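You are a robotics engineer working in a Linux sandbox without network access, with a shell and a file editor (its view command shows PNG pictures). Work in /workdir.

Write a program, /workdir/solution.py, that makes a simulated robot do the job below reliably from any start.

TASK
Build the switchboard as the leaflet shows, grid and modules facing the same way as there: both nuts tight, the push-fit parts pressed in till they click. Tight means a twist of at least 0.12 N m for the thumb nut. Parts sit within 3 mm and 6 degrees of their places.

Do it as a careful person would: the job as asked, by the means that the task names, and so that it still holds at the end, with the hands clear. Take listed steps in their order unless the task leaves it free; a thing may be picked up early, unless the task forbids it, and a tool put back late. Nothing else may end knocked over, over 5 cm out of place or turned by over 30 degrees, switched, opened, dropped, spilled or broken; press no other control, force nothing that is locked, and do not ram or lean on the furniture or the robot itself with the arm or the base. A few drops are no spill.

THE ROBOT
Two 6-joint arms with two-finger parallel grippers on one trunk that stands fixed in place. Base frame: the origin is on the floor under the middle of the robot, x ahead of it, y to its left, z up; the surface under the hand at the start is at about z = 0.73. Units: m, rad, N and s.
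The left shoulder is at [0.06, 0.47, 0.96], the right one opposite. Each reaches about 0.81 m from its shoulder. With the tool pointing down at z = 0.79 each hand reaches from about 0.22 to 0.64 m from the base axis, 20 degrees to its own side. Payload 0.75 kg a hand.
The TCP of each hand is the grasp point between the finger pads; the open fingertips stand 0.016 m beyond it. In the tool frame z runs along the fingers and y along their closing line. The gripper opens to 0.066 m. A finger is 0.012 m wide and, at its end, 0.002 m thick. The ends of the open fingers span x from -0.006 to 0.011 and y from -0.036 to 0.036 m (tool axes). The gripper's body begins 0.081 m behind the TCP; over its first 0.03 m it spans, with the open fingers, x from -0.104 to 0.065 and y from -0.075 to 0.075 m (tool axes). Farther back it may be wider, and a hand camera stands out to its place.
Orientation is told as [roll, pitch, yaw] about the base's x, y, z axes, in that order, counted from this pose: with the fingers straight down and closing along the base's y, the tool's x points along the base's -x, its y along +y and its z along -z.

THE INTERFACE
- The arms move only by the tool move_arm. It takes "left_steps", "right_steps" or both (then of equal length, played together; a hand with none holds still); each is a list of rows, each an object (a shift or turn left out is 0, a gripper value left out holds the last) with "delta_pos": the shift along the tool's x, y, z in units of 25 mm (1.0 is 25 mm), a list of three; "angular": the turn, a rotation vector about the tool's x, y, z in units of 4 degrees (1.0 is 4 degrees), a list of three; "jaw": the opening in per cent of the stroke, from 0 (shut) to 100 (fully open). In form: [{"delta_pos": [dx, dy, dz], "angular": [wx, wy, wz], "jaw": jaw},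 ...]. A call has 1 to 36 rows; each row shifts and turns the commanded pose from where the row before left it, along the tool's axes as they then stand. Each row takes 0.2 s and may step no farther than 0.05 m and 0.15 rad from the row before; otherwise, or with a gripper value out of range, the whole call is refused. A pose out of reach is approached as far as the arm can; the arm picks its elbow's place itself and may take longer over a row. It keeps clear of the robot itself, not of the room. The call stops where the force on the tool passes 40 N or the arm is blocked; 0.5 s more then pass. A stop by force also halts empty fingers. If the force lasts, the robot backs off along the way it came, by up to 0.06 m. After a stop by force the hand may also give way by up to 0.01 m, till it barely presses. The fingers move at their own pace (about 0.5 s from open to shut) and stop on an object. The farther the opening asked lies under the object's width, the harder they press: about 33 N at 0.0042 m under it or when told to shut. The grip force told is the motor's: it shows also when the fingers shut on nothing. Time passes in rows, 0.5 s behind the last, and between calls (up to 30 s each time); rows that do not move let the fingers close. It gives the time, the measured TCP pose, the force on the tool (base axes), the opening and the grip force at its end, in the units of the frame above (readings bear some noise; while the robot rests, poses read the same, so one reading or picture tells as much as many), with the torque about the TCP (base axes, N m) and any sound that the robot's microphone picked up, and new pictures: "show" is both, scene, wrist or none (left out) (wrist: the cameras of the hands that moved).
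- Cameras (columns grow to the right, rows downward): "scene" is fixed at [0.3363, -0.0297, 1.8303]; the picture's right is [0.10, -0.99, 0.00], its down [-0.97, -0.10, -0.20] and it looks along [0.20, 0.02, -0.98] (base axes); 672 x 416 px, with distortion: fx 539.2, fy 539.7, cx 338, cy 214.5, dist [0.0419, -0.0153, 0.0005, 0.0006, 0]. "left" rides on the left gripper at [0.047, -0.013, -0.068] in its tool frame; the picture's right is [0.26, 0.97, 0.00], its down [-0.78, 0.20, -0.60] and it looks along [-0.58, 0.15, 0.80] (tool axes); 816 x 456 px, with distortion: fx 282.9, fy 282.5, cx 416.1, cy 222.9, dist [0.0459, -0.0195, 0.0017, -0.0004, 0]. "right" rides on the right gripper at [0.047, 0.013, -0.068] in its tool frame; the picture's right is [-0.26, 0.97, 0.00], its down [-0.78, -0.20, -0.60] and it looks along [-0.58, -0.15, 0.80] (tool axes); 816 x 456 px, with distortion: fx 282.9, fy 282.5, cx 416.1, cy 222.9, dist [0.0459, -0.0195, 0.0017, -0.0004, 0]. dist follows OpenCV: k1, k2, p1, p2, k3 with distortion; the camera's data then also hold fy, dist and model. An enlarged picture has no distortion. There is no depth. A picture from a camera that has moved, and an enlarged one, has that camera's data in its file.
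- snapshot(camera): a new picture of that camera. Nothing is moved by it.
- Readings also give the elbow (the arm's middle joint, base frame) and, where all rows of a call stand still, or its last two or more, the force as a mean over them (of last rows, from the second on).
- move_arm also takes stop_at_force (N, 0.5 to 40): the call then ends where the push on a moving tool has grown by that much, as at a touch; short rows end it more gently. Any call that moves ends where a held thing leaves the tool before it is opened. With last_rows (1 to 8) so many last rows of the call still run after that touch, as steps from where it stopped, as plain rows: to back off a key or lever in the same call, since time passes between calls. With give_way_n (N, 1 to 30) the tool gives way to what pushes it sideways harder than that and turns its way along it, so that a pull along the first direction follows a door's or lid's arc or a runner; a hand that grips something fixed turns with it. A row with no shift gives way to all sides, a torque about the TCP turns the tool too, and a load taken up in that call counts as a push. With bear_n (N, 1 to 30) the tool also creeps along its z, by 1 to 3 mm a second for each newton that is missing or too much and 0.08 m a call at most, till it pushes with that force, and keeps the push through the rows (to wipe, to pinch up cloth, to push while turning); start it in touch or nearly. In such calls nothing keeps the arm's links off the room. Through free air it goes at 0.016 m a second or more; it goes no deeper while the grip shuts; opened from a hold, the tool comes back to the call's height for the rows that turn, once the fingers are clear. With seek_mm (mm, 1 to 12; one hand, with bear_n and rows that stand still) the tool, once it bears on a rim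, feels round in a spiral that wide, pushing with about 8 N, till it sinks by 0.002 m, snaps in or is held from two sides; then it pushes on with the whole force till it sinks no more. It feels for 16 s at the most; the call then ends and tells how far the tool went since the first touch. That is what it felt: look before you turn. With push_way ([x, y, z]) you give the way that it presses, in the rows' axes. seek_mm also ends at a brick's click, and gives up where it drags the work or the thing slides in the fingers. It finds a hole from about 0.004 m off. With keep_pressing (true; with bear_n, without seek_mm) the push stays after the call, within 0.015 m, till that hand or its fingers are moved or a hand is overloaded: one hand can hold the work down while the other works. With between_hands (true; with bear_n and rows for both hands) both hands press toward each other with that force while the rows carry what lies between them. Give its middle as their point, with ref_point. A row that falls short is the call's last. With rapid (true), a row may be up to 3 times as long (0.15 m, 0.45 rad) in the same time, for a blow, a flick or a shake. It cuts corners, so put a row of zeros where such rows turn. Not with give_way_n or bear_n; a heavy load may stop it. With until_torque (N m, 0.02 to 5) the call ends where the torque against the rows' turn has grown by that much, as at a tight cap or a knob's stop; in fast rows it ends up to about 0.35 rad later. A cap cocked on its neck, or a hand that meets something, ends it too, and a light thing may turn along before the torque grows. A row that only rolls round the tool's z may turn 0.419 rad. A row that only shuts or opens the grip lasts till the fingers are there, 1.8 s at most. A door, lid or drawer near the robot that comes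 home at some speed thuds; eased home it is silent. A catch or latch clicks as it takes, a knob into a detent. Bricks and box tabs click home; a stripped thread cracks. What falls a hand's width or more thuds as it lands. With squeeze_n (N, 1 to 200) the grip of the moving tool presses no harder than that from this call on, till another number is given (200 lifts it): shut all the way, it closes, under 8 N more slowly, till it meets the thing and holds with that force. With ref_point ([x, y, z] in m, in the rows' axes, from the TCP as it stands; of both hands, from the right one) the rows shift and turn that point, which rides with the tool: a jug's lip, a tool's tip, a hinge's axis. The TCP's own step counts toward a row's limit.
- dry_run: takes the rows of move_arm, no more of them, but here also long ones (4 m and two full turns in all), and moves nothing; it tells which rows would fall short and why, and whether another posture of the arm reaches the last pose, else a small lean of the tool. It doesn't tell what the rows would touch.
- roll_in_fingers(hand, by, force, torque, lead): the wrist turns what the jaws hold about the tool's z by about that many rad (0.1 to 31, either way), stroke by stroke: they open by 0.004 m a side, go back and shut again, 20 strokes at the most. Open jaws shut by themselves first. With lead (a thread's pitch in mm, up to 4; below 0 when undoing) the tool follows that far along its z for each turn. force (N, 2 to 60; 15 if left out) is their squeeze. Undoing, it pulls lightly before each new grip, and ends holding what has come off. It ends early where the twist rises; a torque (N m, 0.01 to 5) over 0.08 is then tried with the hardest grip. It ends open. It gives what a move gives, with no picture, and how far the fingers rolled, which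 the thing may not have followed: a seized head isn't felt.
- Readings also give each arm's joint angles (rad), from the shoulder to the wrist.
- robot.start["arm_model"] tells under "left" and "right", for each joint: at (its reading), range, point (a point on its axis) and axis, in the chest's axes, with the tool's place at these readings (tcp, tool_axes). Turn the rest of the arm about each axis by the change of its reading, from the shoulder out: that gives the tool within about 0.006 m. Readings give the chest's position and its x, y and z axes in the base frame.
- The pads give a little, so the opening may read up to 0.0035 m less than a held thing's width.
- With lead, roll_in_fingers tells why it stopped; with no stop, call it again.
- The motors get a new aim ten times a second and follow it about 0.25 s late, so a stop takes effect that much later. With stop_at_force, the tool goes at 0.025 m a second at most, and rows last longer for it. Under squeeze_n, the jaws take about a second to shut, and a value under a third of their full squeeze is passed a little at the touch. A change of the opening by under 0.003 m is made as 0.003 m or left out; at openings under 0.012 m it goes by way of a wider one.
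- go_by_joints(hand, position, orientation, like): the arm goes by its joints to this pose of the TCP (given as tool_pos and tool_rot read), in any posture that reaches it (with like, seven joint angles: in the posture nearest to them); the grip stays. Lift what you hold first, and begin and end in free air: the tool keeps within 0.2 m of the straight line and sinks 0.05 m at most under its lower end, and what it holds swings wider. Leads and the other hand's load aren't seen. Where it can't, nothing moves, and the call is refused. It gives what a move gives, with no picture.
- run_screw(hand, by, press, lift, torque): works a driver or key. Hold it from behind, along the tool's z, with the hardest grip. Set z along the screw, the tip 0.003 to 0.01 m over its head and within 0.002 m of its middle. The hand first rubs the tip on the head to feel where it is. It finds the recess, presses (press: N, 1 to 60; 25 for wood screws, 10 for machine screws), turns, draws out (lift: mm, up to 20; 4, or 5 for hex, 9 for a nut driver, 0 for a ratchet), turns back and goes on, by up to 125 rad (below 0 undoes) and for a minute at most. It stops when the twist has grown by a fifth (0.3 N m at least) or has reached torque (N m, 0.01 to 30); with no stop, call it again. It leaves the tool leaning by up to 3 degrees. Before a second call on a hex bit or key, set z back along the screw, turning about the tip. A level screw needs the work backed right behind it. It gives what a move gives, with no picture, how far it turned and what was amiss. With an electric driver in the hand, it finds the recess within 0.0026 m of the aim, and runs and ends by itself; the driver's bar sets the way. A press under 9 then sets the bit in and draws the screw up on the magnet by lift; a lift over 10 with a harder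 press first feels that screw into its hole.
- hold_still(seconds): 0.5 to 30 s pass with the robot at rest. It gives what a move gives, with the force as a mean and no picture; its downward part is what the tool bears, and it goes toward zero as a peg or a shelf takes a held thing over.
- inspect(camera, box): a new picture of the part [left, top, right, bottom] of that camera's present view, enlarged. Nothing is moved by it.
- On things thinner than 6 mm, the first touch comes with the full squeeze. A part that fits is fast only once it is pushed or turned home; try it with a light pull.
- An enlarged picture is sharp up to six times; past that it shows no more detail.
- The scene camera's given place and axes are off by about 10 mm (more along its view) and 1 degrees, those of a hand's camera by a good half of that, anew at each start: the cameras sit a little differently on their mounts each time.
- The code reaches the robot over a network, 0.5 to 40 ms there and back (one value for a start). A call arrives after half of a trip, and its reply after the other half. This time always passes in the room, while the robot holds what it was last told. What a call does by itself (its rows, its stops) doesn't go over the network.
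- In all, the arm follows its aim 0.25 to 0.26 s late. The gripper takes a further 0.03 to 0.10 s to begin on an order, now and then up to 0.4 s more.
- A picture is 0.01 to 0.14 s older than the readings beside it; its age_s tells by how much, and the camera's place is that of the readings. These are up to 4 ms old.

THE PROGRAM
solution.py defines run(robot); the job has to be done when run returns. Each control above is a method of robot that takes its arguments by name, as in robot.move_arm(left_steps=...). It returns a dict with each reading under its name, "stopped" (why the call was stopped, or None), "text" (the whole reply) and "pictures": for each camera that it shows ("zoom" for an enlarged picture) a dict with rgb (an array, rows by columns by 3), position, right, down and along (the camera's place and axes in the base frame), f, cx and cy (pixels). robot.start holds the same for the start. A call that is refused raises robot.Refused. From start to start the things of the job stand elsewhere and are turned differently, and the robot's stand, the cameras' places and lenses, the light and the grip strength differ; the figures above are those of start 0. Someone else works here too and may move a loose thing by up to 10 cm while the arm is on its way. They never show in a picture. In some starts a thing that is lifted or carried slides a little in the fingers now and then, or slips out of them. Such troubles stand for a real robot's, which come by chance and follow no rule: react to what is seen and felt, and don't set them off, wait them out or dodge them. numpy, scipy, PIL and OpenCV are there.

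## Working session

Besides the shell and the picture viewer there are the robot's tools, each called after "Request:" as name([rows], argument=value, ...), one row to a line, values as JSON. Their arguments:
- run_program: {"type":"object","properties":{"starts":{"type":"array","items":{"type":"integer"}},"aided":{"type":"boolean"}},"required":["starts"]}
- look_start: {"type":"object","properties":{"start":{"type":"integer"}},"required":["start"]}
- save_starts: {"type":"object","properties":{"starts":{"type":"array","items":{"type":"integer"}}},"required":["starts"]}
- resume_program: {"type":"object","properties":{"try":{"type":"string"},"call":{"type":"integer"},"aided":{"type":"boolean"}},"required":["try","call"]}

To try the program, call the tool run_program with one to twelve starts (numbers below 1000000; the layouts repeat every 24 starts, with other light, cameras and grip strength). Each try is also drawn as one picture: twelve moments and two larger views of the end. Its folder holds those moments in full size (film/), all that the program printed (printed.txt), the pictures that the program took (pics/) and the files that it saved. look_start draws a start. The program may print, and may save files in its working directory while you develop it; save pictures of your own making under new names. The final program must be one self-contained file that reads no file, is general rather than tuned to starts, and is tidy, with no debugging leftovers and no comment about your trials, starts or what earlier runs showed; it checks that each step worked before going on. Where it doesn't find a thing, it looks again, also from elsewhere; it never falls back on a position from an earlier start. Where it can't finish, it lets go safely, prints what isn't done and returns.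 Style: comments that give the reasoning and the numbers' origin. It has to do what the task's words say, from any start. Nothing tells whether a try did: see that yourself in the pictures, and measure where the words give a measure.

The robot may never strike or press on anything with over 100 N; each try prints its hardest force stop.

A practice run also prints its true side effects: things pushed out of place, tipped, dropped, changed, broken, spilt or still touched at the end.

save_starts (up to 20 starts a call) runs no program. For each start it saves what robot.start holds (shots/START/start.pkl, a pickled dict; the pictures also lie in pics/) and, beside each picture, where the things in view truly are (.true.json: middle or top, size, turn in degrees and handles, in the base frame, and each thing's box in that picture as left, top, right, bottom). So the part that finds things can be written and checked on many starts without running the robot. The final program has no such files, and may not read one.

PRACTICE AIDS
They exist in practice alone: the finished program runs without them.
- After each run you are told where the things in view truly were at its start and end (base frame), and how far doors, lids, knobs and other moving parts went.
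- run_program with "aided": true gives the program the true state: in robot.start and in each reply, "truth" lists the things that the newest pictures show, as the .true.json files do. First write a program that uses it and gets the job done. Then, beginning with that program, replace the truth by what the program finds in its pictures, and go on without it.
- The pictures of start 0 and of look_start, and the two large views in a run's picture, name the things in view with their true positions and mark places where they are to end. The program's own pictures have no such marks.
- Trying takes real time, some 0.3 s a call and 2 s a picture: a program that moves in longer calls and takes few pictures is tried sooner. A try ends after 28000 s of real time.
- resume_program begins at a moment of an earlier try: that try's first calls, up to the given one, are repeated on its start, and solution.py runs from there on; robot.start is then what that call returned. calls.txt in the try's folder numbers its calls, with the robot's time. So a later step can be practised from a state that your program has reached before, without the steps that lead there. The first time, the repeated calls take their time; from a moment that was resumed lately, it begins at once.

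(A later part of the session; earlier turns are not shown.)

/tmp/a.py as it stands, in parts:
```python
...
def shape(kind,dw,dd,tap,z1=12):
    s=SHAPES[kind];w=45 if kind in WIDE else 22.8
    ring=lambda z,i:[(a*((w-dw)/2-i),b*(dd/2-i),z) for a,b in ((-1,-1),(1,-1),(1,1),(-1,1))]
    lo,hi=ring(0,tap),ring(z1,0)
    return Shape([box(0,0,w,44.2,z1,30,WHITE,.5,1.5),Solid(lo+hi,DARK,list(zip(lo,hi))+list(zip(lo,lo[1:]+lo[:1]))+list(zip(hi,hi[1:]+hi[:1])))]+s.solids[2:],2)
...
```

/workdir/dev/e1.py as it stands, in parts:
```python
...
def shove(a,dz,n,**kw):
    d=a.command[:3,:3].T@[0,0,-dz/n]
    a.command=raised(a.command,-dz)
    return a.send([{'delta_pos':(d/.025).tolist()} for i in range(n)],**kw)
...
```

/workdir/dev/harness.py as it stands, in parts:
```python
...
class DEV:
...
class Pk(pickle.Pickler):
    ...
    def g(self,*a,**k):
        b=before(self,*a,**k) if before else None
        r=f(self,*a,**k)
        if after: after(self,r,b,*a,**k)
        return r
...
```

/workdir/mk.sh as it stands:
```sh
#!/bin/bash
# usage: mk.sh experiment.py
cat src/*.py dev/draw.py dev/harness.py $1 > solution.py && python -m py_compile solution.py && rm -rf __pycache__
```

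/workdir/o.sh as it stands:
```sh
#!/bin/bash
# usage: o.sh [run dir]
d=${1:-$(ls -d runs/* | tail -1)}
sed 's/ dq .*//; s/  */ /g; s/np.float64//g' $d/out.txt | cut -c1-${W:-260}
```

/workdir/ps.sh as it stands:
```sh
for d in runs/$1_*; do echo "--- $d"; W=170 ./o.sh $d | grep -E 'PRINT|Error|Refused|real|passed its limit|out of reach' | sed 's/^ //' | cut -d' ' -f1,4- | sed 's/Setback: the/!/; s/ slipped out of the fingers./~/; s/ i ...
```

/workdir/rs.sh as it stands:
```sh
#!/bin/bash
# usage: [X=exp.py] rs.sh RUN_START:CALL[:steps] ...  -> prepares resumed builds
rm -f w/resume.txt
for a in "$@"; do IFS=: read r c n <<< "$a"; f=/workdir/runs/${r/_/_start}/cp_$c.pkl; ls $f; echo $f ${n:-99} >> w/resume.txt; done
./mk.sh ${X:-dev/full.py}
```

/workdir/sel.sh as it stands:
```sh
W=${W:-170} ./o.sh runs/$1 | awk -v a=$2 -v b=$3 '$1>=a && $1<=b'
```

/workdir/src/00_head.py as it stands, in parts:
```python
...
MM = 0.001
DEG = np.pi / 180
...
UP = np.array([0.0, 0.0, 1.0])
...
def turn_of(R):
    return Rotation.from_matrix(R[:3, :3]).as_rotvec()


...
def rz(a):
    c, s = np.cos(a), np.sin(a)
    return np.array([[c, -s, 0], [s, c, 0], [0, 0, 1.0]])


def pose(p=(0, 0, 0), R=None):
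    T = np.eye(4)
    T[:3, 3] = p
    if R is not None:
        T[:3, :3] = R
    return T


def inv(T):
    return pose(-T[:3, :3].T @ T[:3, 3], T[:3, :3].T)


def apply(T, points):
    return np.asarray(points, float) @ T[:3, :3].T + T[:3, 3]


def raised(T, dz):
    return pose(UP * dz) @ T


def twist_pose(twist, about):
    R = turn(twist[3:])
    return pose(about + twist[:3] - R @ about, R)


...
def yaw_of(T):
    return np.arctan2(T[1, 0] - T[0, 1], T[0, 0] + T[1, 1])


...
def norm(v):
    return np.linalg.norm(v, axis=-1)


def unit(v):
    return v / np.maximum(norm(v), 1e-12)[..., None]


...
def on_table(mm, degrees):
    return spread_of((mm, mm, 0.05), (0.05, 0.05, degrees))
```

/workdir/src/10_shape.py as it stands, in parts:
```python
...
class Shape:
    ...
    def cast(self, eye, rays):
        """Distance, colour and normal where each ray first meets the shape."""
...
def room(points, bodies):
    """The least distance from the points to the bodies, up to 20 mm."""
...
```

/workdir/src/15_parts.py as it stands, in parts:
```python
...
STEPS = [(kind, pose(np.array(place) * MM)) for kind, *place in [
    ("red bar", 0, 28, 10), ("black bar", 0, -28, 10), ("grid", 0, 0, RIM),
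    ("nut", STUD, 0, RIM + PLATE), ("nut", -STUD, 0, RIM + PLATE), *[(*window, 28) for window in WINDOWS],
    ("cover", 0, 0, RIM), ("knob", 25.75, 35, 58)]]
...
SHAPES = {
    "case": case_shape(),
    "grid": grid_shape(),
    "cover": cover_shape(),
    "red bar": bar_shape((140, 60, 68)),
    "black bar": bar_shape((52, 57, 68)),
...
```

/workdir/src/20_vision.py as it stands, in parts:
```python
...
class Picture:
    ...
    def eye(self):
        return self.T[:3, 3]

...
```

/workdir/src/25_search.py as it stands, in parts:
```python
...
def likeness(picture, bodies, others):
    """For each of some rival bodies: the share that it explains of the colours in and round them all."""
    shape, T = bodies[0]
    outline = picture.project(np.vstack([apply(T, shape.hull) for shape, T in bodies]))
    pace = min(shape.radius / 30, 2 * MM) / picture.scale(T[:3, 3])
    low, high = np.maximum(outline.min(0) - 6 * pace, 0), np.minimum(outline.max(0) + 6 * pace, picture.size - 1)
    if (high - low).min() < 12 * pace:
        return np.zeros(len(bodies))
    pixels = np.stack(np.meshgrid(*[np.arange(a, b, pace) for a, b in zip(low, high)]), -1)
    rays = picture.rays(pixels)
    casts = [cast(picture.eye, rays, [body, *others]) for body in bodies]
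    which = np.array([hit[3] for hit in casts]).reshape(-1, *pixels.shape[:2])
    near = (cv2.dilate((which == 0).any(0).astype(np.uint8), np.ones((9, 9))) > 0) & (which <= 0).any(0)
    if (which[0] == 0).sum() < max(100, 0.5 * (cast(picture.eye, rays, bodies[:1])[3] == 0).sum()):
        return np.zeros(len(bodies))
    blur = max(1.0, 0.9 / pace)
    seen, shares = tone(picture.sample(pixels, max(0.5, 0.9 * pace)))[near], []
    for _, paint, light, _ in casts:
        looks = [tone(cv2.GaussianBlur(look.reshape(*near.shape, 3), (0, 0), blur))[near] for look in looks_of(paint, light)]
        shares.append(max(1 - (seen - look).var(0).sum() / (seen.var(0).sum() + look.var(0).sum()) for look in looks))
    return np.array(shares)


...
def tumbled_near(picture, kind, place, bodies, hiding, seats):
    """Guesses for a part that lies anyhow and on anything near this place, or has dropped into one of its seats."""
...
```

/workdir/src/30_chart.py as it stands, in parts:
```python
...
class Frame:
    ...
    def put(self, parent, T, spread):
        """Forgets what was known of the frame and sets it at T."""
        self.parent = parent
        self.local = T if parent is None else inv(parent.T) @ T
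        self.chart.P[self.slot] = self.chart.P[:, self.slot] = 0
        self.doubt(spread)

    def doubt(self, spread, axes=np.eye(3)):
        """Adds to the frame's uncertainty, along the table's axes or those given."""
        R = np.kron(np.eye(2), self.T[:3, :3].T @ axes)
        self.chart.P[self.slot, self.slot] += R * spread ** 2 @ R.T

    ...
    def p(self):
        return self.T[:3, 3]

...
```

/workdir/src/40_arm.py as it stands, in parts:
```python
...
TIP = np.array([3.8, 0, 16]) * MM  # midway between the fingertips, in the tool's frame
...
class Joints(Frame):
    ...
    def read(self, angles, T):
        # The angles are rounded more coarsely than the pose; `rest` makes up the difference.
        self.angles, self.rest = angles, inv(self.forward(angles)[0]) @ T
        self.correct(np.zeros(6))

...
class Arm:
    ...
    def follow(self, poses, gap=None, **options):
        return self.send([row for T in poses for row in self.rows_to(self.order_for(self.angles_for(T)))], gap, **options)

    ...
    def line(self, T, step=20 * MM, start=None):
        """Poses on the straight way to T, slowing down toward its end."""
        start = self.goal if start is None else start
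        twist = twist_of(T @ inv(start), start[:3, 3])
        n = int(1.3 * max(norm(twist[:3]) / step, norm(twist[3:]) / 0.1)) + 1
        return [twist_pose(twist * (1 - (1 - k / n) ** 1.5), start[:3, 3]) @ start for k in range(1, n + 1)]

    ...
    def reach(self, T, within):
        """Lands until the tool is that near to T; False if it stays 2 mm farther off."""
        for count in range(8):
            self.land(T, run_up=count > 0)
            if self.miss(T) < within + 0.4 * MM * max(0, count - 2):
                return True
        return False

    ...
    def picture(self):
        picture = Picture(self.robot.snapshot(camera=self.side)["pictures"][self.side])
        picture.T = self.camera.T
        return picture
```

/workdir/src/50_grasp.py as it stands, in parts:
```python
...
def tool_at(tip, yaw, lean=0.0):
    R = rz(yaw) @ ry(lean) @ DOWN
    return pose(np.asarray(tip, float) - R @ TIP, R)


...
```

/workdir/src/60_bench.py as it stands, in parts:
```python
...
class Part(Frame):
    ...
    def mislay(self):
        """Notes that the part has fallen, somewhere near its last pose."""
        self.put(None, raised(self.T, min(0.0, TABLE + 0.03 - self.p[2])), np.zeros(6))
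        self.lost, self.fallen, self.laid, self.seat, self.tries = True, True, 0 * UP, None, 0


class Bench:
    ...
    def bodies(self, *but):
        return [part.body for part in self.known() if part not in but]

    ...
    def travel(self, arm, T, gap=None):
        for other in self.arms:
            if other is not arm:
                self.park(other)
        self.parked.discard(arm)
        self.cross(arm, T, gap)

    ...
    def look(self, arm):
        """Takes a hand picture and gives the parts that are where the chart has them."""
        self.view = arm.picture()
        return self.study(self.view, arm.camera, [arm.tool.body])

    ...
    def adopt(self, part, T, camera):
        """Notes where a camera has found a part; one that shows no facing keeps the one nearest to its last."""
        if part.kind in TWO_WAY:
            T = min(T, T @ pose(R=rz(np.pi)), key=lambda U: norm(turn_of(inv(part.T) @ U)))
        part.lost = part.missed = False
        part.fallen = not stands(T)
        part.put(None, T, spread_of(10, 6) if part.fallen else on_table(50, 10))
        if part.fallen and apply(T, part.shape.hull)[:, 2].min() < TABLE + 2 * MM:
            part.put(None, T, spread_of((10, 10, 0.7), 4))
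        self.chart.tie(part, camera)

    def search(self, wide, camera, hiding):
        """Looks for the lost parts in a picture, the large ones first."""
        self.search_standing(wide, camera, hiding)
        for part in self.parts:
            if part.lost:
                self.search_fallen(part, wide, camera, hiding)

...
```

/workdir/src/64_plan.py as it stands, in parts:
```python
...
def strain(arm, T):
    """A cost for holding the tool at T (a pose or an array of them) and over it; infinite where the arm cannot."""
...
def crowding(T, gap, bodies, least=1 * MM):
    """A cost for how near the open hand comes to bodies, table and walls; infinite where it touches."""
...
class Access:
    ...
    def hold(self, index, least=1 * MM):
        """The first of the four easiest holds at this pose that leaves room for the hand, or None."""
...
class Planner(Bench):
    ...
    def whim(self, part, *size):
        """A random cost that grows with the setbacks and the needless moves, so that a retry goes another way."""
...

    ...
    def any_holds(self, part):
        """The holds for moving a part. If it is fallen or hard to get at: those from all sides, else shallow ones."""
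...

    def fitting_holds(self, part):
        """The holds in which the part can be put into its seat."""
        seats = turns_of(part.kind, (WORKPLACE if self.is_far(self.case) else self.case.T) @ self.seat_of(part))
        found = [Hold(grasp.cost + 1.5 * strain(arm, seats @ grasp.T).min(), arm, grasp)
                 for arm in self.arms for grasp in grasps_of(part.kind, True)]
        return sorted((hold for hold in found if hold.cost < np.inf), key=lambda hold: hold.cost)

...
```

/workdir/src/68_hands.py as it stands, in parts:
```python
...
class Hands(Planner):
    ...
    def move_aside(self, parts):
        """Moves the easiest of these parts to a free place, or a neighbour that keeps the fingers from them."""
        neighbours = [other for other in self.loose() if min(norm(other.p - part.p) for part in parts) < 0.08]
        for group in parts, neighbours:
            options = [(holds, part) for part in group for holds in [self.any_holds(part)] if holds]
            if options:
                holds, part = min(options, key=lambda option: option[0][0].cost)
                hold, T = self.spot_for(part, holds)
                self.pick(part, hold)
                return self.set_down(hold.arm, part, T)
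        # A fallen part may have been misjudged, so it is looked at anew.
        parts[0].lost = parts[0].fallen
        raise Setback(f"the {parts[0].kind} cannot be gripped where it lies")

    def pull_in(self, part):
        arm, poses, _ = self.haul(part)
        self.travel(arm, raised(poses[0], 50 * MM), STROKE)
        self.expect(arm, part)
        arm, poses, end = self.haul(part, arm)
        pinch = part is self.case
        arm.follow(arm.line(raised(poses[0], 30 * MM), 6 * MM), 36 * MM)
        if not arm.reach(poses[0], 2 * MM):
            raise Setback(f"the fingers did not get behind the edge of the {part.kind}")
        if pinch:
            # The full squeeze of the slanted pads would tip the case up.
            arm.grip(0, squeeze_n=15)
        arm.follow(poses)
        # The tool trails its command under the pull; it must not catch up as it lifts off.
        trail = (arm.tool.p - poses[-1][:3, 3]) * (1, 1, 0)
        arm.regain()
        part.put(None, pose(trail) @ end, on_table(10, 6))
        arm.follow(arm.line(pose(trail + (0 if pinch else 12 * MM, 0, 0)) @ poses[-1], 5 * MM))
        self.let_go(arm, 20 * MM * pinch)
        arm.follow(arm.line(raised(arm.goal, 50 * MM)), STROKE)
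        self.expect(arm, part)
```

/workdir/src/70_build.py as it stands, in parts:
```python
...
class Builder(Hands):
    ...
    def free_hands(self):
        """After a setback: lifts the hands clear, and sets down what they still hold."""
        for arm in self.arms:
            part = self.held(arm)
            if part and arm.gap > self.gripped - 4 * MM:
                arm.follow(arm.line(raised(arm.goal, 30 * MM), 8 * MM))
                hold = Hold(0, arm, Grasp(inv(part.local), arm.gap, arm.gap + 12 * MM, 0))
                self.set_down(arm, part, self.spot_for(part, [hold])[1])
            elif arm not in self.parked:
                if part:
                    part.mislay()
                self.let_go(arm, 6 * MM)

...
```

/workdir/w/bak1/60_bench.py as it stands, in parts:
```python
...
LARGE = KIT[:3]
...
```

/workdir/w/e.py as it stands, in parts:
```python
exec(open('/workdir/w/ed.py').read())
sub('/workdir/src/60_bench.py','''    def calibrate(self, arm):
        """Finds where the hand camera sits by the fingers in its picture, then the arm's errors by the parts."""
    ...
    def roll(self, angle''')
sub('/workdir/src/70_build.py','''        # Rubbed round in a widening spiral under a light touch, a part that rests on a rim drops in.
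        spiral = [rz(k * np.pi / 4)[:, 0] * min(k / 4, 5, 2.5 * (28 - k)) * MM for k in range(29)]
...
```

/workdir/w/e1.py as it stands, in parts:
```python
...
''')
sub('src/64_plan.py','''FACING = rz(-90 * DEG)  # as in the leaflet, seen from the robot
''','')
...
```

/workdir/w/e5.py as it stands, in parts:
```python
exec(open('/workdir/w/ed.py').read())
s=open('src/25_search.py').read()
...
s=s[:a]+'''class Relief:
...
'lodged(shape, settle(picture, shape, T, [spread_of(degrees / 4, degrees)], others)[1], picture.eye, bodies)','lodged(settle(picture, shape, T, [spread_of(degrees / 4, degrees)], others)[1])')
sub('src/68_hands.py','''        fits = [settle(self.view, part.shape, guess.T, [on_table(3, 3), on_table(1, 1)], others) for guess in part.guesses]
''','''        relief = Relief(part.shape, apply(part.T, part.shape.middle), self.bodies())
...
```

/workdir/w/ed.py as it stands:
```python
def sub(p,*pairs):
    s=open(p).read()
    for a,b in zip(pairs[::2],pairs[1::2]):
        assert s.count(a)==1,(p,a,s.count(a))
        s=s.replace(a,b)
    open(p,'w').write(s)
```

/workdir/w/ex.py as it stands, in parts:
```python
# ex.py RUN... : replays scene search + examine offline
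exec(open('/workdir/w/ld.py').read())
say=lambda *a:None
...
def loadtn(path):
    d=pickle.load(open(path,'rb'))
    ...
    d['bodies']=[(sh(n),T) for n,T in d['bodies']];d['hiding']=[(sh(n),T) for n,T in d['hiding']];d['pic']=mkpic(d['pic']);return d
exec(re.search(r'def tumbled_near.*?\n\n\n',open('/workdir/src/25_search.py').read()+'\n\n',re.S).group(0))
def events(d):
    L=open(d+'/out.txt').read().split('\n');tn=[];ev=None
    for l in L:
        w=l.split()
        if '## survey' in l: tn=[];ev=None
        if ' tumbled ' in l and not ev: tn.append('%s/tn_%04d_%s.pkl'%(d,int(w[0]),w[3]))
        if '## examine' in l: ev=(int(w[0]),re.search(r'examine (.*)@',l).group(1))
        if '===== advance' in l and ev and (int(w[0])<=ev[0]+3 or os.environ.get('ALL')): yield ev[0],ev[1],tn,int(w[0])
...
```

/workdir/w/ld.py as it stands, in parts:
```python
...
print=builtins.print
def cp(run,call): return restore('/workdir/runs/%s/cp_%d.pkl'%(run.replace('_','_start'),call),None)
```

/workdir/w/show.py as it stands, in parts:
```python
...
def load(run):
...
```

View /workdir/w/a.png

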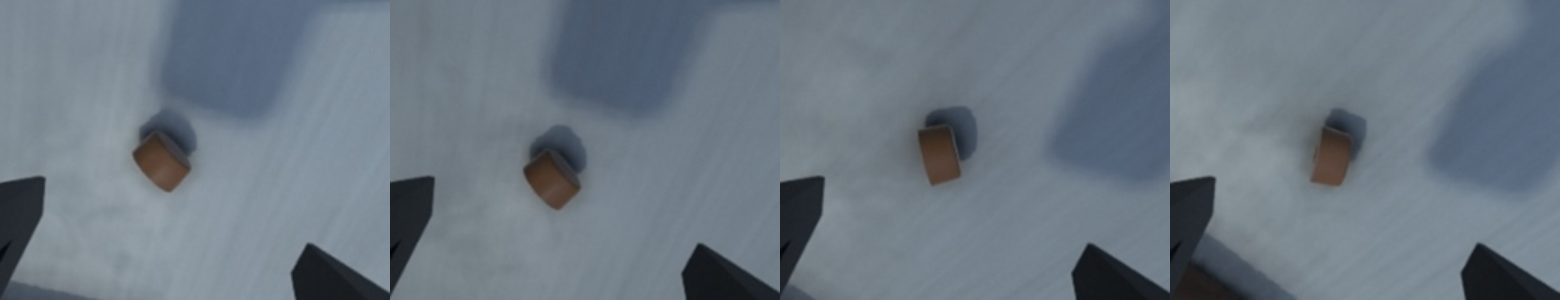

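```bash
cd /workdir && export OMP_NUM_THREADS=1 && python - <<'E'
exec(open('/workdir/w/ed.py').read())
sub('src/60_bench.py','''            T = min(T, T @ pose(R=rz(np.pi)), key=lambda U: norm(turn_of(inv(part.T) @ U)))
''','''            T = min(T, T @ pose(R=rz(np.pi)), key=lambda U: norm(turn_of(inv(part.T) @ U)))
        elif part.kind == "knob" and T[:2, 2] @ part.laid[:2] < -0.5:
            T = twist_pose(np.r_[0 * UP, np.pi * UP], apply(T, part.shape.middle)) @ T
''')
sub('src/64_plan.py','''    def fitting_holds(self, part):
''','''    def shoves(self, part):
        """The ways to push a part aside with shut fingers: cost, arm, and the tool's first and last pose."""
        middle, outline, others = apply(part.T, part.shape.middle), apply(part.T, part.shape.points), self.bodies(part)
        for way in (rz(yaw_of(self.case.T) + angle * DEG)[:, 0] for angle in range(0, 360, 45)):
            if room(np.vstack([outline + way * k * MM + 3 * MM * UP for k in range(10, 51, 10)]), others) < -3 * MM:
                continue
            behind = middle + way * (((outline - middle) @ way).min() - 16 * MM)
            for arm, yaw, lean in itertools.product(self.arms, range(0, 360, 30), range(-40, 41, 10)):
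                start, end = (tool_at(tip, yaw * DEG, lean * DEG) for tip in (behind, behind + 60 * MM * way))
                # Toward the shoulder is best, for there the tool can lean in more ways.
                cost = strain(arm, start) + strain(arm, end) + 3 * way @ unit(middle - arm.stand.p) + self.whim(part)
                if cost < np.inf:
                    yield cost + crowding(start, 0, self.bodies()) + crowding(end, 0, others), arm, start, end

    def fitting_holds(self, part):
''')
sub('src/68_hands.py','''        # A fallen part may have been misjudged, so it is looked at anew.
        parts[0].lost = parts[0].fallen
''','''        # A fallen part may have been misjudged, so it is looked at anew before it is touched.
        if self.setbacks > 1 and parts[0].kind not in LARGE:
            self.shove(parts[0])
        parts[0].lost = parts[0].fallen
''','''    def pull_in(self, part):
''','''    def shove(self, part):
        """Pushes a part to where the fingers may get round it."""
        cost, arm, start, end = min(self.shoves(part), key=lambda shove: shove[0], default=[np.inf] * 4)
        if cost < np.inf:
            self.travel(arm, raised(start, 30 * MM), 0)
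            self.look(arm)
            if arm.reach(start, 2 * MM):
                arm.follow(arm.line(end, 4 * MM))
                part.put(None, pose(0.7 * (end - start)[:3, 3]) @ part.T, np.zeros(6))
                part.mislay()

    def pull_in(self, part):
''')
E
cat > w/t.py <<'E'
exec(open('/workdir/w/ld.py').read())
J=cp('046_114',1605);p=next(p for p in J.parts if p.kind=='knob');t0=time.time();print(p.p,J.case.p)
for c,arm,a,b in sorted(J.shoves(p),key=lambda s:s[0])[:5]:
    print(round(c,2),arm.side,np.round(apply(a,TIP)*1e3),np.round(apply(b,TIP)*1e3),a[:3,2],a[:3,1])
print(time.time()-t0)
c,arm,a,b=min(J.shoves(p),key=lambda s:s[0]);p.put(None, pose(0.7 * (b - a)[:3, 3]) @ p.T, np.zeros(6));print(len(J.any_holds(p)))
E
python w/t.py; cat dev/full.py; ./rs.sh 046_114:1605
```

```text
[ 0.44 -0.03  0.73] [ 0.35 -0.    0.73]
1.48 right [436.  -1. 737.] [436. -61. 737.] [-0.25  0.43 -0.87] [0.87 0.5  0.  ]
1.55 right [436.  -1. 737.] [436. -61. 737.] [-0.25  0.43 -0.87] [-0.87 -0.5   0.  ]
5.75 right [436. -58. 737.] [436.   2. 737.] [-0.25  0.43 -0.87] [0.87 0.5  0.  ]
5.94 right [436. -58. 737.] [436.   2. 737.] [-0.25  0.43 -0.87] [-0.87 -0.5   0.  ]
inf left [436.  -1. 737.] [436. -61. 737.] [-0.   -0.5  -0.87] [-1.  0.  0.]
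1.1229667663574219
0
import glob
def main(robot):
    if robot.start.get('t')==0:
        J=DEV.job=Builder(robot);J.prepare()
    else:
        J=resumed(robot)
        for a in J.arms:
            p=J.held(a)
            if p:
                try:
                    if J.insert(a,p): J.to_do.pop(0)
                except Setback as e: print('Setback',e);J.free_hands()
    J.build();J.retire();print('left to do',len(J.to_do))
/workdir/runs/046_start114/cp_1605.pkl
```

```bash
cd /workdir && python - <<'E'
exec(open('/workdir/w/ed.py').read())
sub('src/64_plan.py','range(10, 51, 10)','range(10, 71, 10)','behind + 60 * MM * way','behind + 80 * MM * way')
sub('src/68_hands.py','pose(0.7 * (end - start)','pose(0.9 * (end - start)')
E
./rs.sh 046_114:1605
```

```text
/workdir/runs/046_start114/cp_1605.pkl
```

Request:
resume_program(try="046_start114", call=1605, aided=true)

```text
start 114: the program ran to its end; ended at 2005 s after 167 calls; force stops 0; side effects: none; picture: runs/047_start114/film.png
truly, at the start (base frame, m): switchboard case middle [0.633, -0.004, 0.755], turned -94.0 degrees; module grid middle [0.69, 0.259, 0.737], turned -95.0 degrees; red terminal bar middle [0.481, 0.04, 0.738], turned -71.0 degrees; black terminal bar middle [0.525, -0.092, 0.738], turned -92.0 degrees; thumb nut middle [0.566, -0.151, 0.735], turned -99.0 degrees; thumb nut middle [0.429, -0.171, 0.735], turned -75.0 degrees; pilot module middle [0.585, -0.253, 0.746], turned -79.0 degrees; switch module middle [0.548, 0.345, 0.747], turned -94.0 degrees; switch module middle [0.468, 0.271, 0.747], turned -63.0 degrees; fan regulator middle [0.437, -0.058, 0.749], turned -124.0 degrees; fuse module middle [0.496, -0.322, 0.746], turned -117.0 degrees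; switch module middle [0.572, 0.21, 0.747], turned -80.0 degrees; outlet module middle [0.371, 0.176, 0.745], turned -75.0 degrees; outlet module middle [0.492, 0.167, 0.745], turned -59.0 degrees; switch module middle [0.5, 0.101, 0.747], turned -97.0 degrees; regulator knob middle [0.505, -0.175, 0.737], turned -116.0 degrees
truly, at the end (base frame, m): switchboard case middle [0.348, -0.006, 0.755], turned -93.0 degrees; module grid middle [0.348, -0.005, 0.773], turned -92.0 degrees; pilot module middle [0.385, 0.056, 0.774], turned -92.0 degrees; switch module middle [0.315, 0.059, 0.775], turned -92.0 degrees; switch module middle [0.383, 0.004, 0.775], turned -92.0 degrees; fan regulator middle [0.382, -0.032, 0.777], turned -92.0 degrees; fuse module middle [0.38, -0.069, 0.775], turned -92.0 degrees; switch module middle [0.31, -0.066, 0.775], turned -93.0 degrees; outlet module middle [0.312, -0.028, 0.773], turned -93.0 degrees; outlet module middle [0.314, 0.021, 0.773], turned -92.0 degrees; switch module middle [0.384, 0.03, 0.775], turned -92.0 degrees; regulator knob middle [0.433, -0.102, 0.737], turned -77.0 degrees; cover plate middle [0.348, -0.006, 0.777], turned -92.0 degrees
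left to do 1
```

```bash
cd /workdir && ./ps.sh 047; ./sel.sh 047_start114 1605 1720 | grep -vE 'tumbled.*TRUE \[\]|AUDIT|=====' | cut -c1-175 | tail -n +14 | head -70
```

```text
--- runs/047_start114
|1609 ! knob cannot be gripped where it lies.+|1648 ! knob?|1670 ! fingers did not close on the knob.+|1718 ! knob?|1742 ! fingers did not close on the knob.|1752 ! knob?+|1772 left to do 1|1772 296 s, cpu 127 s
1625 1719.7 land r tip [439.1 -1.7 7.2] miss [ 2.9 -0.7 0.2 0.3 -0.1 -0.2] F [-2.9 -5.1 2.6] trim [-3.3 0.2 -3. -0.1 0.5 0.2]
1628 1722.3 land r tip [439. -2.7 7.7] miss [ 2.8 -1.7 0.7 0. -0.2 -0.3] F [-2.1 -3.9 2. ] trim [-4. 0.4 -3.1 -0.2 0.5 0.2]
1631 1724.8 land r tip [438.6 -1.3 8.9] miss [ 2.4 -0.3 1.8 0.3 -0.1 0. ] F [-1.9 -5.4 4.4] trim [-4. 1. -3.3 -0.2 0.6 0.3]
1632 1730.8 r 27 tip [437.1 -77.9 12.6] err [ 1.5 3. 5.7 0.6 -0.3 0.1] F [4.2 4.1 0.3] Tz 0.05 gap 0.0
1632 1730.8 PRINT Setback: the knob cannot be gripped where it lies.
1632 1730.8 ## free_hands
1633 1731.7 move_arm {'squeeze_n': 200} | None | 
1633 1731.7 r 1 tip [438.1 -79. 12.2] err [ 2.4 1.9 5.3 0.7 -0.5 0.1] F [ 3.1 2.6 -0.8] Tz -0.03 gap 6.1
1634 1733.2 r 5 tip [433.8 -83.8 43.1] err [-1.9 -2.9 -3.9 -0.7 0.6 0.1] F [ 0.2 0.3 -2.5] Tz -0.08 gap 6.1
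1634 1733.2 ## survey
1635 1738.7 r 25 tip [ 331.3 -490.2 138.1] err [ 1.3 -0.2 -1.9 -0.1 0.3 0.2] F [ 2.7 0.2 -0.6] Tz -0.02 gap 6.1
1637 1738.7 look [ 0. 0. -0. -0. 0. 0.] cas:50 cov:26 out:56 out:9 reg:13 swi:56 swi:22 swi:20 swi:82 pil:16 fus:6
1638 1738.7 tumbled 1 knob [ 436. -104. 727.] 47 45 [432. -97. 743.] tilt 99 TRUE [([0.433, -0.102, 0.737], 0)] 2s
1642 1738.7 adopt knob [432. -97. 743.] up [ 0.99 0.03 -0.16]
1642 1738.7 ## search ['knob'] still lost []
1643 1738.7 look [ 0. 0. 0. -0. 0. -0.] cas:50 cov:30 out:76 out:12 reg:10 swi:60 swi:44 swi:17 swi:88 pil:16 fus:6 kno:72
1643 1738.7 ## examine knob@(425,-96)
1644 1751.6 r 14 tip [ 423.6 -114.9 103.4] err [ 1.4 -0. 1.1 -0. -0.4 -0. ] F [-4.1 -3.8 0.1] Tz -0.01 gap 65.9
1645 1751.6 look [ 0.2 0.1 -0. 0. -0. -0. ] cas:38 cov:13 out:86 out:10 swi:29 fus:2
1645 1751.6 adopt knob [ 432. -103. 743.] up [ 0.99 0.03 -0.16]
1645 1751.6 look [ 0.1 0. -0. -0. -0. -0. ] cas:44 cov:19 out:88 out:12 swi:10 fus:2 kno:56
1646 1751.6 ## pick knob@(425,-101) right c4.3 lean75 w22
1647 1763.5 r 18 tip [ 428.3 -125.7 52.5] err [-0.1 -1.7 -0.6 -0.5 -0.1 0.1] F [-1.3 0.8 0.5] Tz 0.08 gap 40.0
1648 1763.5 look [-0. -0. 0. 0. 0. 0.] cas:37 cov:29 reg:0 fus:7 kno:28
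1648 1763.5 look [-0. -0. 0. 0. 0. 0.] cas:36 cov:28 reg:0 fus:8 kno:28
1648 1763.5 PRINT Setback: the knob is not where it was.
1648 1763.5 ## free_hands
1649 1764.6 move_arm {'squeeze_n': 200} | None | 
1649 1764.6 r 1 tip [ 429.1 -124.7 51.8] err [ 0.7 -0.8 -1.3 -0.3 -0.3 -0.1] F [1.3 0.8 0.5] Tz 0.13 gap 46.1
1650 1766.2 r 5 tip [ 429.2 -124.6 91.6] err [ 0.8 -0.6 -1.5 -0.2 -0.1 0.1] F [-0.7 -0.1 -1.9] Tz -0.05 gap 46.1
1650 1766.2 ## survey
1651 1769.5 r 14 tip [ 330.6 -489.7 140. ] err [ 0.6 0.3 -0. 0. 0.3 0.1] F [ 3. -0.1 0.8] Tz 0.01 gap 46.1
1653 1769.5 look [ 0. 0. 0. -0. 0. 0.] cas:54 cov:34 out:91 out:38 reg:10 swi:62 swi:58 swi:17 swi:91 pil:19 fus:6
1654 1769.5 tumbled 6 knob [ 436. -104. 727.] 36 47 [434. -97. 742.] tilt 89 TRUE [([0.433, -0.102, 0.737], 0)] 2s
1658 1769.5 adopt knob [390. -62. 803.] up [1. 0. 0.]
1658 1769.5 ## search ['knob'] still lost []
1659 1769.5 look [-0. 0. -0. -0. -0. 0.] cas:57 cov:59 out:94 out:94 reg:88 swi:46 swi:36 swi:89 swi:96 pil:86 fus:86 kno:66
1659 1769.5 ## examine knob@(396,-62)
1660 1782.5 r 15 tip [381.3 -79. 163. ] err [ 1.4 0.1 0.4 -0.1 -0.2 0. ] F [-2.9 -4.2 -0.5] Tz -0.01 gap 65.9
1661 1782.5 look [ 0.1 0.2 0.4 0.1 -0. 0.1] cov:74 out:88 out:94 reg:82 swi:66 swi:74 swi:93 pil:90 fus:95
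1661 1782.5 adopt knob [361. -69. 800.] up [ 1. 0. -0.]
1661 1782.5 look [ 0. -0. 0.1 0. 0. 0. ] cov:74 out:88 out:95 reg:82 swi:81 swi:86 swi:93 pil:91 fus:95 kno:62
1662 1782.5 ## pick knob@(368,-69) right c3.2 lean90 w14
1663 1788.4 r 5 tip [359.4 -69.1 117. ] err [ 0.2 0. 2.1 0.2 0. -0.2] F [-2.2 -2.5 0.7] Tz -0.05 gap 40.0
1664 1788.4 look [ 0.3 0.4 0.2 0. -0. 0. ] cov:64 out:86 out:93 reg:89 swi:87 swi:89 swi:90 swi:88 pil:90 fus:92 kno:22
1664 1788.4 look [ 0. 0. 0. -0. 0. 0.] cov:66 out:91 out:97 reg:90 swi:92 swi:92 swi:92 swi:91 pil:90 fus:92 kno:34
1665 1790.3 r 4 tip [361.4 -68.6 87.3] err [ 1. 0.7 1.5 0. -0.3 0.1] F [0.4 0.9 1.2] Tz 0.0 gap 25.9
1666 1790.3 look [-0.2 0.2 0. 0. 0. 0. ] cov:64 out:90 reg:73 swi:95 swi:91 swi:93 pil:88 fus:89 kno:64
1668 1792.5 land r tip [360. -70.2 69.9] miss [ 0. 0.2 0.6 0.2 -0.1 -0. ] F [ 3.3 5.1 -1.4] trim [0. 0. 0. 0. 0. 0.]
1669 1793.4 r 1 tip [360.2 -70. 69.9] err [ 0.1 0.4 0.6 0.2 -0.1 -0. ] F [ 2. 3.8 -1.6] Tz 0.0 gap 0.0
1670 1794.3 r 1 tip [360.2 -69.9 69.9] err [ 0.2 0.5 0.6 0.3 -0.1 -0. ] F [ 3. 4.4 -1.1] Tz 0.01 gap 25.9
1670 1794.3 PRINT Setback: the fingers did not close on the knob.
1670 1794.3 ## free_hands
1671 1795.2 move_arm {'squeeze_n': 200} | None | 
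1671 1795.2 r 1 tip [360.1 -70.1 69.5] err [ 0.1 0.3 0.2 0.3 -0.1 -0. ] F [ 3.5 4.8 -2. ] Tz 0.0 gap 32.0
1672 1796.8 r 5 tip [359.7 -68.7 110. ] err [-0.3 1.6 0.7 0.3 -0. 0.3] F [ 0.2 0.7 -2. ] Tz 0.03 gap 32.0
1672 1796.8 ## survey
1673 1800.3 r 15 tip [ 330.5 -490.2 138.7] err [ 0.5 -0.2 -1.3 0.2 0.2 0. ] F [ 3.5 -0.3 0.1] Tz 0.03 gap 32.0
1675 1800.3 look [-0. 0. -0. -0. -0. 0.] cas:47 cov:55 out:96 out:95 reg:93 swi:97 swi:97 swi:93 swi:96 pil:88 fus:88 kno:32
1676 1800.3 look [ 0. -0. 0. -0. 0. 0.] cas:58 cov:46 out:98 out:97 reg:94 swi:98 swi:98 swi:97 pil:82 fus:94 kno:32
1678 1800.3 tumbled 12 knob [ 436. -104. 727.] 75 56 [ 431. -100. 740.] tilt 18 TRUE [([0.433, -0.102, 0.737], 0)] 2s
1683 1800.3 adopt knob [381. 60. 803.] up [ 0.98 0. -0.2 ]
1683 1800.3 ## search ['knob'] still lost []
1684 1800.3 look [-0. 0. -0. -0. -0. -0.] cas:53 cov:61 out:96 out:95 reg:94 swi:97 swi:97 swi:92 swi:96 pil:96 fus:91 kno:67
1684 1800.3 ## examine knob@(382,51)
1685 1817.0 l 22 tip [382.6 38.1 156.4] err [ 0.3 -0.5 0. -0.1 0.2 -0.1] F [-4.1 4.2 0. ] Tz 0.01 gap 65.9
1686 1817.0 look [-0.1 0.1 0.4 -0. 0.1 -0. ] cov:78 out:96 out:97 reg:97 swi:95 swi:95 swi:96 pil:95
1686 1817.0 adopt knob [388. 59. 802.] up [ 1. 0. -0.]
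1686 1817.0 look [ 0.1 0. 0. -0. 0. 0. ] cov:81 out:96 out:97 reg:98 swi:95 swi:95 swi:96 pil:96 kno:33
1687 1817.0 ## pick knob@(395,58) left c4.5 lean52 w23
```

```bash
cd /workdir && export OMP_NUM_THREADS=1 && python - <<'E'
exec(open('/workdir/w/ed.py').read())
sub('src/25_search.py','''    for _, paint, light, _ in casts:
''','''    for _, paint, light, _ in [cast(picture.eye, rays, others), *casts]:
''','''    return np.array(shares)
''','''    # What the other things explain without any of the rivals does not count.
    without = max(0.0, shares[0])
    return (np.array(shares[1:]) - without) / (1 - without)
''')
sub('src/70_build.py','''        """After a setback: lifts the hands clear, and sets down what they still hold."""
''','''        """After a setback, which may have shifted the case: lifts the hands clear, and sets down what they still hold."""
        self.case.doubt(on_table(2, 1))
''')
E
cat > w/nul.py <<'E'
exec(open('/workdir/w/ex.py').read().split('def events')[0])
s=re.search(r'def likeness.*?\n\n\n',open('/workdir/src/25_search.py').read(),re.S).group(0).replace('    without = max','    DEV.null=max(0,shares[0]);without = max');exec(s)
F=sorted(f for r in ('044','045','046','047') for f in glob.glob('/workdir/runs/%s_*/tn_*.pkl'%r));out=[]
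rng=np.random.default_rng(0)
for i,f in enumerate(F):
    u=rng.random()
    if i%2!=int(sys.argv[1]): continue
    d=loadtn(f)
    if d['result'][0]<.4 or d['kind'] in LARGE and u>.12: continue
    DEV.null=0;case=[T for s,T in d['bodies'] if s is SHAPES['case']]
    G=tumbled_near(d['pic'],d['kind'],d['place'],d['bodies'],d['hiding'],[case[0]@s for k,s in STEPS if k==d['kind'] and k in LARGE])
    out.append((f,d['kind'],d['pic'].eye[2]>1.3,DEV.null,[(g.score,g.share,min([norm(apply(g.T,SHAPES[d['kind']].middle)-t['centre']) for t in d['truth']]+[1])) for g in G]))
pickle.dump(out,open('/tmp/nul%s.pkl'%sys.argv[1],'wb'))
E
ls runs/04[4567]_*/tn_* | wc -l; (python w/nul.py 0 & python w/nul.py 1; wait)
```

```text
2473
Still running in the background as job /tmp/bash_jobs.1000/ab128b8349f7 (pid 4600).
```

```bash
cd /workdir && cat /tmp/bash_jobs.1000/ab128b8349f7/stderr | head; python - <<'E'
import pickle,numpy as np,collections
R=pickle.load(open('/tmp/nul0.pkl','rb'))+pickle.load(open('/tmp/nul1.pkl','rb'))
T=collections.defaultdict(list);Fa=collections.defaultdict(list)
for f,k,scene,n,G in R:
    for tgt,sel in((T,lambda e:e<.011),(Fa,lambda e:e>.025)):
        g=[(s+2*(sh*(1-n)+n),s+2*sh,s,sh,n,f[14:],scene) for s,sh,e in G if sel(e) and s>.4]
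        if g: tgt[k].append(max(g))
q=lambda a,p:np.round(np.percentile(a,p),2) if len(a) else ''
for k in sorted({*T,*Fa}):
    t=np.array([x[:2] for x in T[k]]).reshape(-1,2);f=np.array([x[:2] for x in Fa[k]]).reshape(-1,2)
    print('%-9s true n=%2d old'%(k,len(t)),q(t[:,0],[0,10,50]),'new',q(t[:,1],[0,10,50]),'| false n=%3d old'%len(f),q(f[:,0],[75,90,100]),'new',q(f[:,1],[75,90,100]))
print('true, most lowered');[print('  ',k,np.round(x[:5],2),x[5:]) for k,x in sorted([(k,x) for k in T for x in T[k]],key=lambda a:a[1][1]-a[1][0])[:8]]
print('false, highest new');[print('  ',k,np.round(x[:5],2),x[5:]) for k,x in sorted([(k,x) for k in Fa for x in Fa[k] if k not in('cover','grid')],key=lambda a:-a[1][1])[:12]]
E
```

```text
black bar true n=16 old [1.76 1.9  2.28] new [1.69 1.83 2.22] | false n= 16 old [1.98 2.21 2.3 ] new [1.44 1.81 2.16]
cover     true n=37 old [0.64 0.81 1.52] new [0.64 0.81 1.33] | false n= 48 old [1.82 2.41 2.68] new [1.43 1.99 2.61]
fuse      true n= 3 old [2.57 2.6  2.72] new [2.57 2.6  2.68] | false n=  0 old  new 
grid      true n= 3 old [1.95 1.98 2.11] new [1.68 1.71 1.82] | false n=  1 old [1.88 1.88 1.88] new [1.55 1.55 1.55]
knob      true n=38 old [1.38 1.82 2.21] new [0.76 1.46 2.21] | false n= 30 old [1.89 2.01 2.04] new [0.66 0.82 1.24]
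nut       true n=19 old [1.2  1.79 2.27] new [0.87 1.76 2.23] | false n= 43 old [1.83 1.91 1.98] new [0.68 0.74 0.94]
outlet    true n=21 old [2.19 2.38 2.55] new [2.1  2.27 2.48] | false n= 20 old [1.81 1.96 2.2 ] new [1.23 1.73 1.95]
pilot     true n= 4 old [2.3  2.39 2.63] new [2.3  2.35 2.57] | false n=  0 old  new 
red bar   true n=19 old [1.48 1.83 2.48] new [1.48 1.83 2.48] | false n=  7 old [1.19 1.26 1.3 ] new [1.07 1.21 1.3 ]
regulator true n= 3 old [2.45 2.45 2.46] new [2.37 2.38 2.45] | false n=  3 old [1.49 1.58 1.63] new [1.49 1.58 1.63]
switch    true n=18 old [1.65 2.07 2.38] new [1.65 2.03 2.34] | false n= 13 old [1.91 1.98 2.  ] new [1.36 1.67 1.85]
true, most lowered
   knob [1.38 0.76 0.47 0.14 0.36] ('047_start114/tn_1638_1.pkl', np.True_)
   cover [1.69 1.1  0.76 0.17 0.35] ('045_start116/tn_1567_223.pkl', np.True_)
   cover [2.47 1.89 0.69 0.6  0.72] ('045_start113/tn_1288_25.pkl', np.False_)
   cover [2.1  1.64 0.8  0.42 0.39] ('045_start112/tn_1468_85.pkl', np.True_)
   knob [1.78 1.35 0.65 0.35 0.33] ('046_start118/tn_1932_43.pkl', np.True_)
   cover [2.59 2.16 0.75 0.71 0.73] ('045_start113/tn_1433_84.pkl', np.False_)
   cover [2.45 2.08 0.76 0.66 0.54] ('046_start123/tn_1346_10.pkl', np.True_)
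   knob [1.83 1.47 0.68 0.4  0.3 ] ('047_start114/tn_1762_35.pkl', np.True_)
false, highest new
   black bar [2.17 2.16 0.59 0.78 0.03] ('046_start114/tn_0379_13.pkl', np.True_)
   black bar [2.3  2.09 0.8  0.64 0.31] ('045_start115/tn_0344_7.pkl', np.True_)
   outlet [1.95 1.95 0.63 0.66 0.  ] ('044_start109/tn_0981_12.pkl', np.False_)
   outlet [1.88 1.88 0.6  0.64 0.  ] ('046_start118/tn_1247_25.pkl', np.True_)
   switch [1.85 1.85 0.42 0.72 0.  ] ('046_start123/tn_1015_8.pkl', np.True_)
   switch [1.74 1.74 0.54 0.6  0.  ] ('046_start113/tn_0976_2.pkl', np.True_)
   outlet [1.71 1.71 0.46 0.63 0.  ] ('045_start112/tn_0827_7.pkl', np.True_)
   regulator [1.63 1.63 0.58 0.53 0.  ] ('046_start124/tn_1138_11.pkl', np.True_)
   outlet [1.55 1.55 0.58 0.48 0.  ] ('046_start125/tn_0784_2.pkl', np.True_)
   black bar [1.91 1.53 0.45 0.54 0.42] ('046_start114/tn_0378_12.pkl', np.True_)
   black bar [1.48 1.48 0.53 0.48 0.  ] ('045_start115/tn_0391_8.pkl', np.True_)
   black bar [1.42 1.42 0.66 0.38 0.  ] ('045_start115/tn_0395_12.pkl', np.True_)
```

```bash
cd /workdir && ./rs.sh 046_114:1605
```

```text
/workdir/runs/046_start114/cp_1605.pkl
```

Request:
resume_program(try="046_start114", call=1605, aided=true)

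```text
start 114: the program ran to its end; ended at 1798 s after 81 calls; force stops 0; side effects: none; picture: runs/048_start114/film.png
truly, at the start (base frame, m): switchboard case middle [0.633, -0.004, 0.755], turned -94.0 degrees; module grid middle [0.69, 0.259, 0.737], turned -95.0 degrees; red terminal bar middle [0.481, 0.04, 0.738], turned -71.0 degrees; black terminal bar middle [0.525, -0.092, 0.738], turned -92.0 degrees; thumb nut middle [0.566, -0.151, 0.735], turned -99.0 degrees; thumb nut middle [0.429, -0.171, 0.735], turned -75.0 degrees; pilot module middle [0.585, -0.253, 0.746], turned -79.0 degrees; switch module middle [0.548, 0.345, 0.747], turned -94.0 degrees; switch module middle [0.468, 0.271, 0.747], turned -63.0 degrees; fan regulator middle [0.437, -0.058, 0.749], turned -124.0 degrees; fuse module middle [0.496, -0.322, 0.746], turned -117.0 degrees; switch module middle [0.572, 0.21, 0.747], turned -80.0 degrees; outlet module middle [0.371, 0.176, 0.745], turned -75.0 degrees; outlet module middle [0.492, 0.167, 0.745], turned -59.0 degrees; switch module middle [0.5, 0.101, 0.747], turned -97.0 degrees; regulator knob middle [0.505, -0.175, 0.737], turned -116.0 degrees
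truly, at the end (base frame, m): switchboard case middle [0.348, -0.005, 0.755], turned -92.0 degrees; module grid middle [0.348, -0.005, 0.773], turned -92.0 degrees; pilot module middle [0.386, 0.057, 0.774], turned -91.0 degrees; switch module middle [0.316, 0.059, 0.775], turned -92.0 degrees; switch module middle [0.384, 0.005, 0.775], turned -92.0 degrees; fan regulator middle [0.383, -0.031, 0.777], turned -92.0 degrees; fuse module middle [0.381, -0.068, 0.775], turned -92.0 degrees; switch module middle [0.311, -0.066, 0.775], turned -93.0 degrees; outlet module middle [0.313, -0.028, 0.773], turned -92.0 degrees; outlet module middle [0.314, 0.021, 0.773], turned -92.0 degrees; switch module middle [0.385, 0.031, 0.775], turned -92.0 degrees; regulator knob middle [0.383, -0.031, 0.795], turned 5.0 degrees; cover plate middle [0.348, -0.005, 0.777], turned -92.0 degrees
left to do 0
```

```bash
cd /workdir && python - <<'E'
exec(open('/workdir/w/ed.py').read())
sub('src/68_hands.py','''        # A fallen part may have been misjudged, so it is looked at anew before it is touched.
        if self.setbacks > 1 and parts[0].kind not in LARGE:
            self.shove(parts[0])
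        parts[0].lost = parts[0].fallen
''','''        # A fallen part may have been misjudged, so it is looked at anew; only if that does not help is it pushed.
        if self.setbacks > 1 and parts[0].kind not in LARGE:
            self.shove(parts[0])
        parts[0].lost = parts[0].fallen
''')
E
cat src/*.py > solution.py && python -m py_compile solution.py && rm -rf __pycache__ && awk 'length>130{print FILENAME":"FNR": "length}' src/*.py; wc -l solution.py; mkdir -p w/bak7 && cp src/*.py w/bak7/; rm -rf runs/04[678]_*/pics runs/04[678]_*/film
```

```text
2133 solution.py
```

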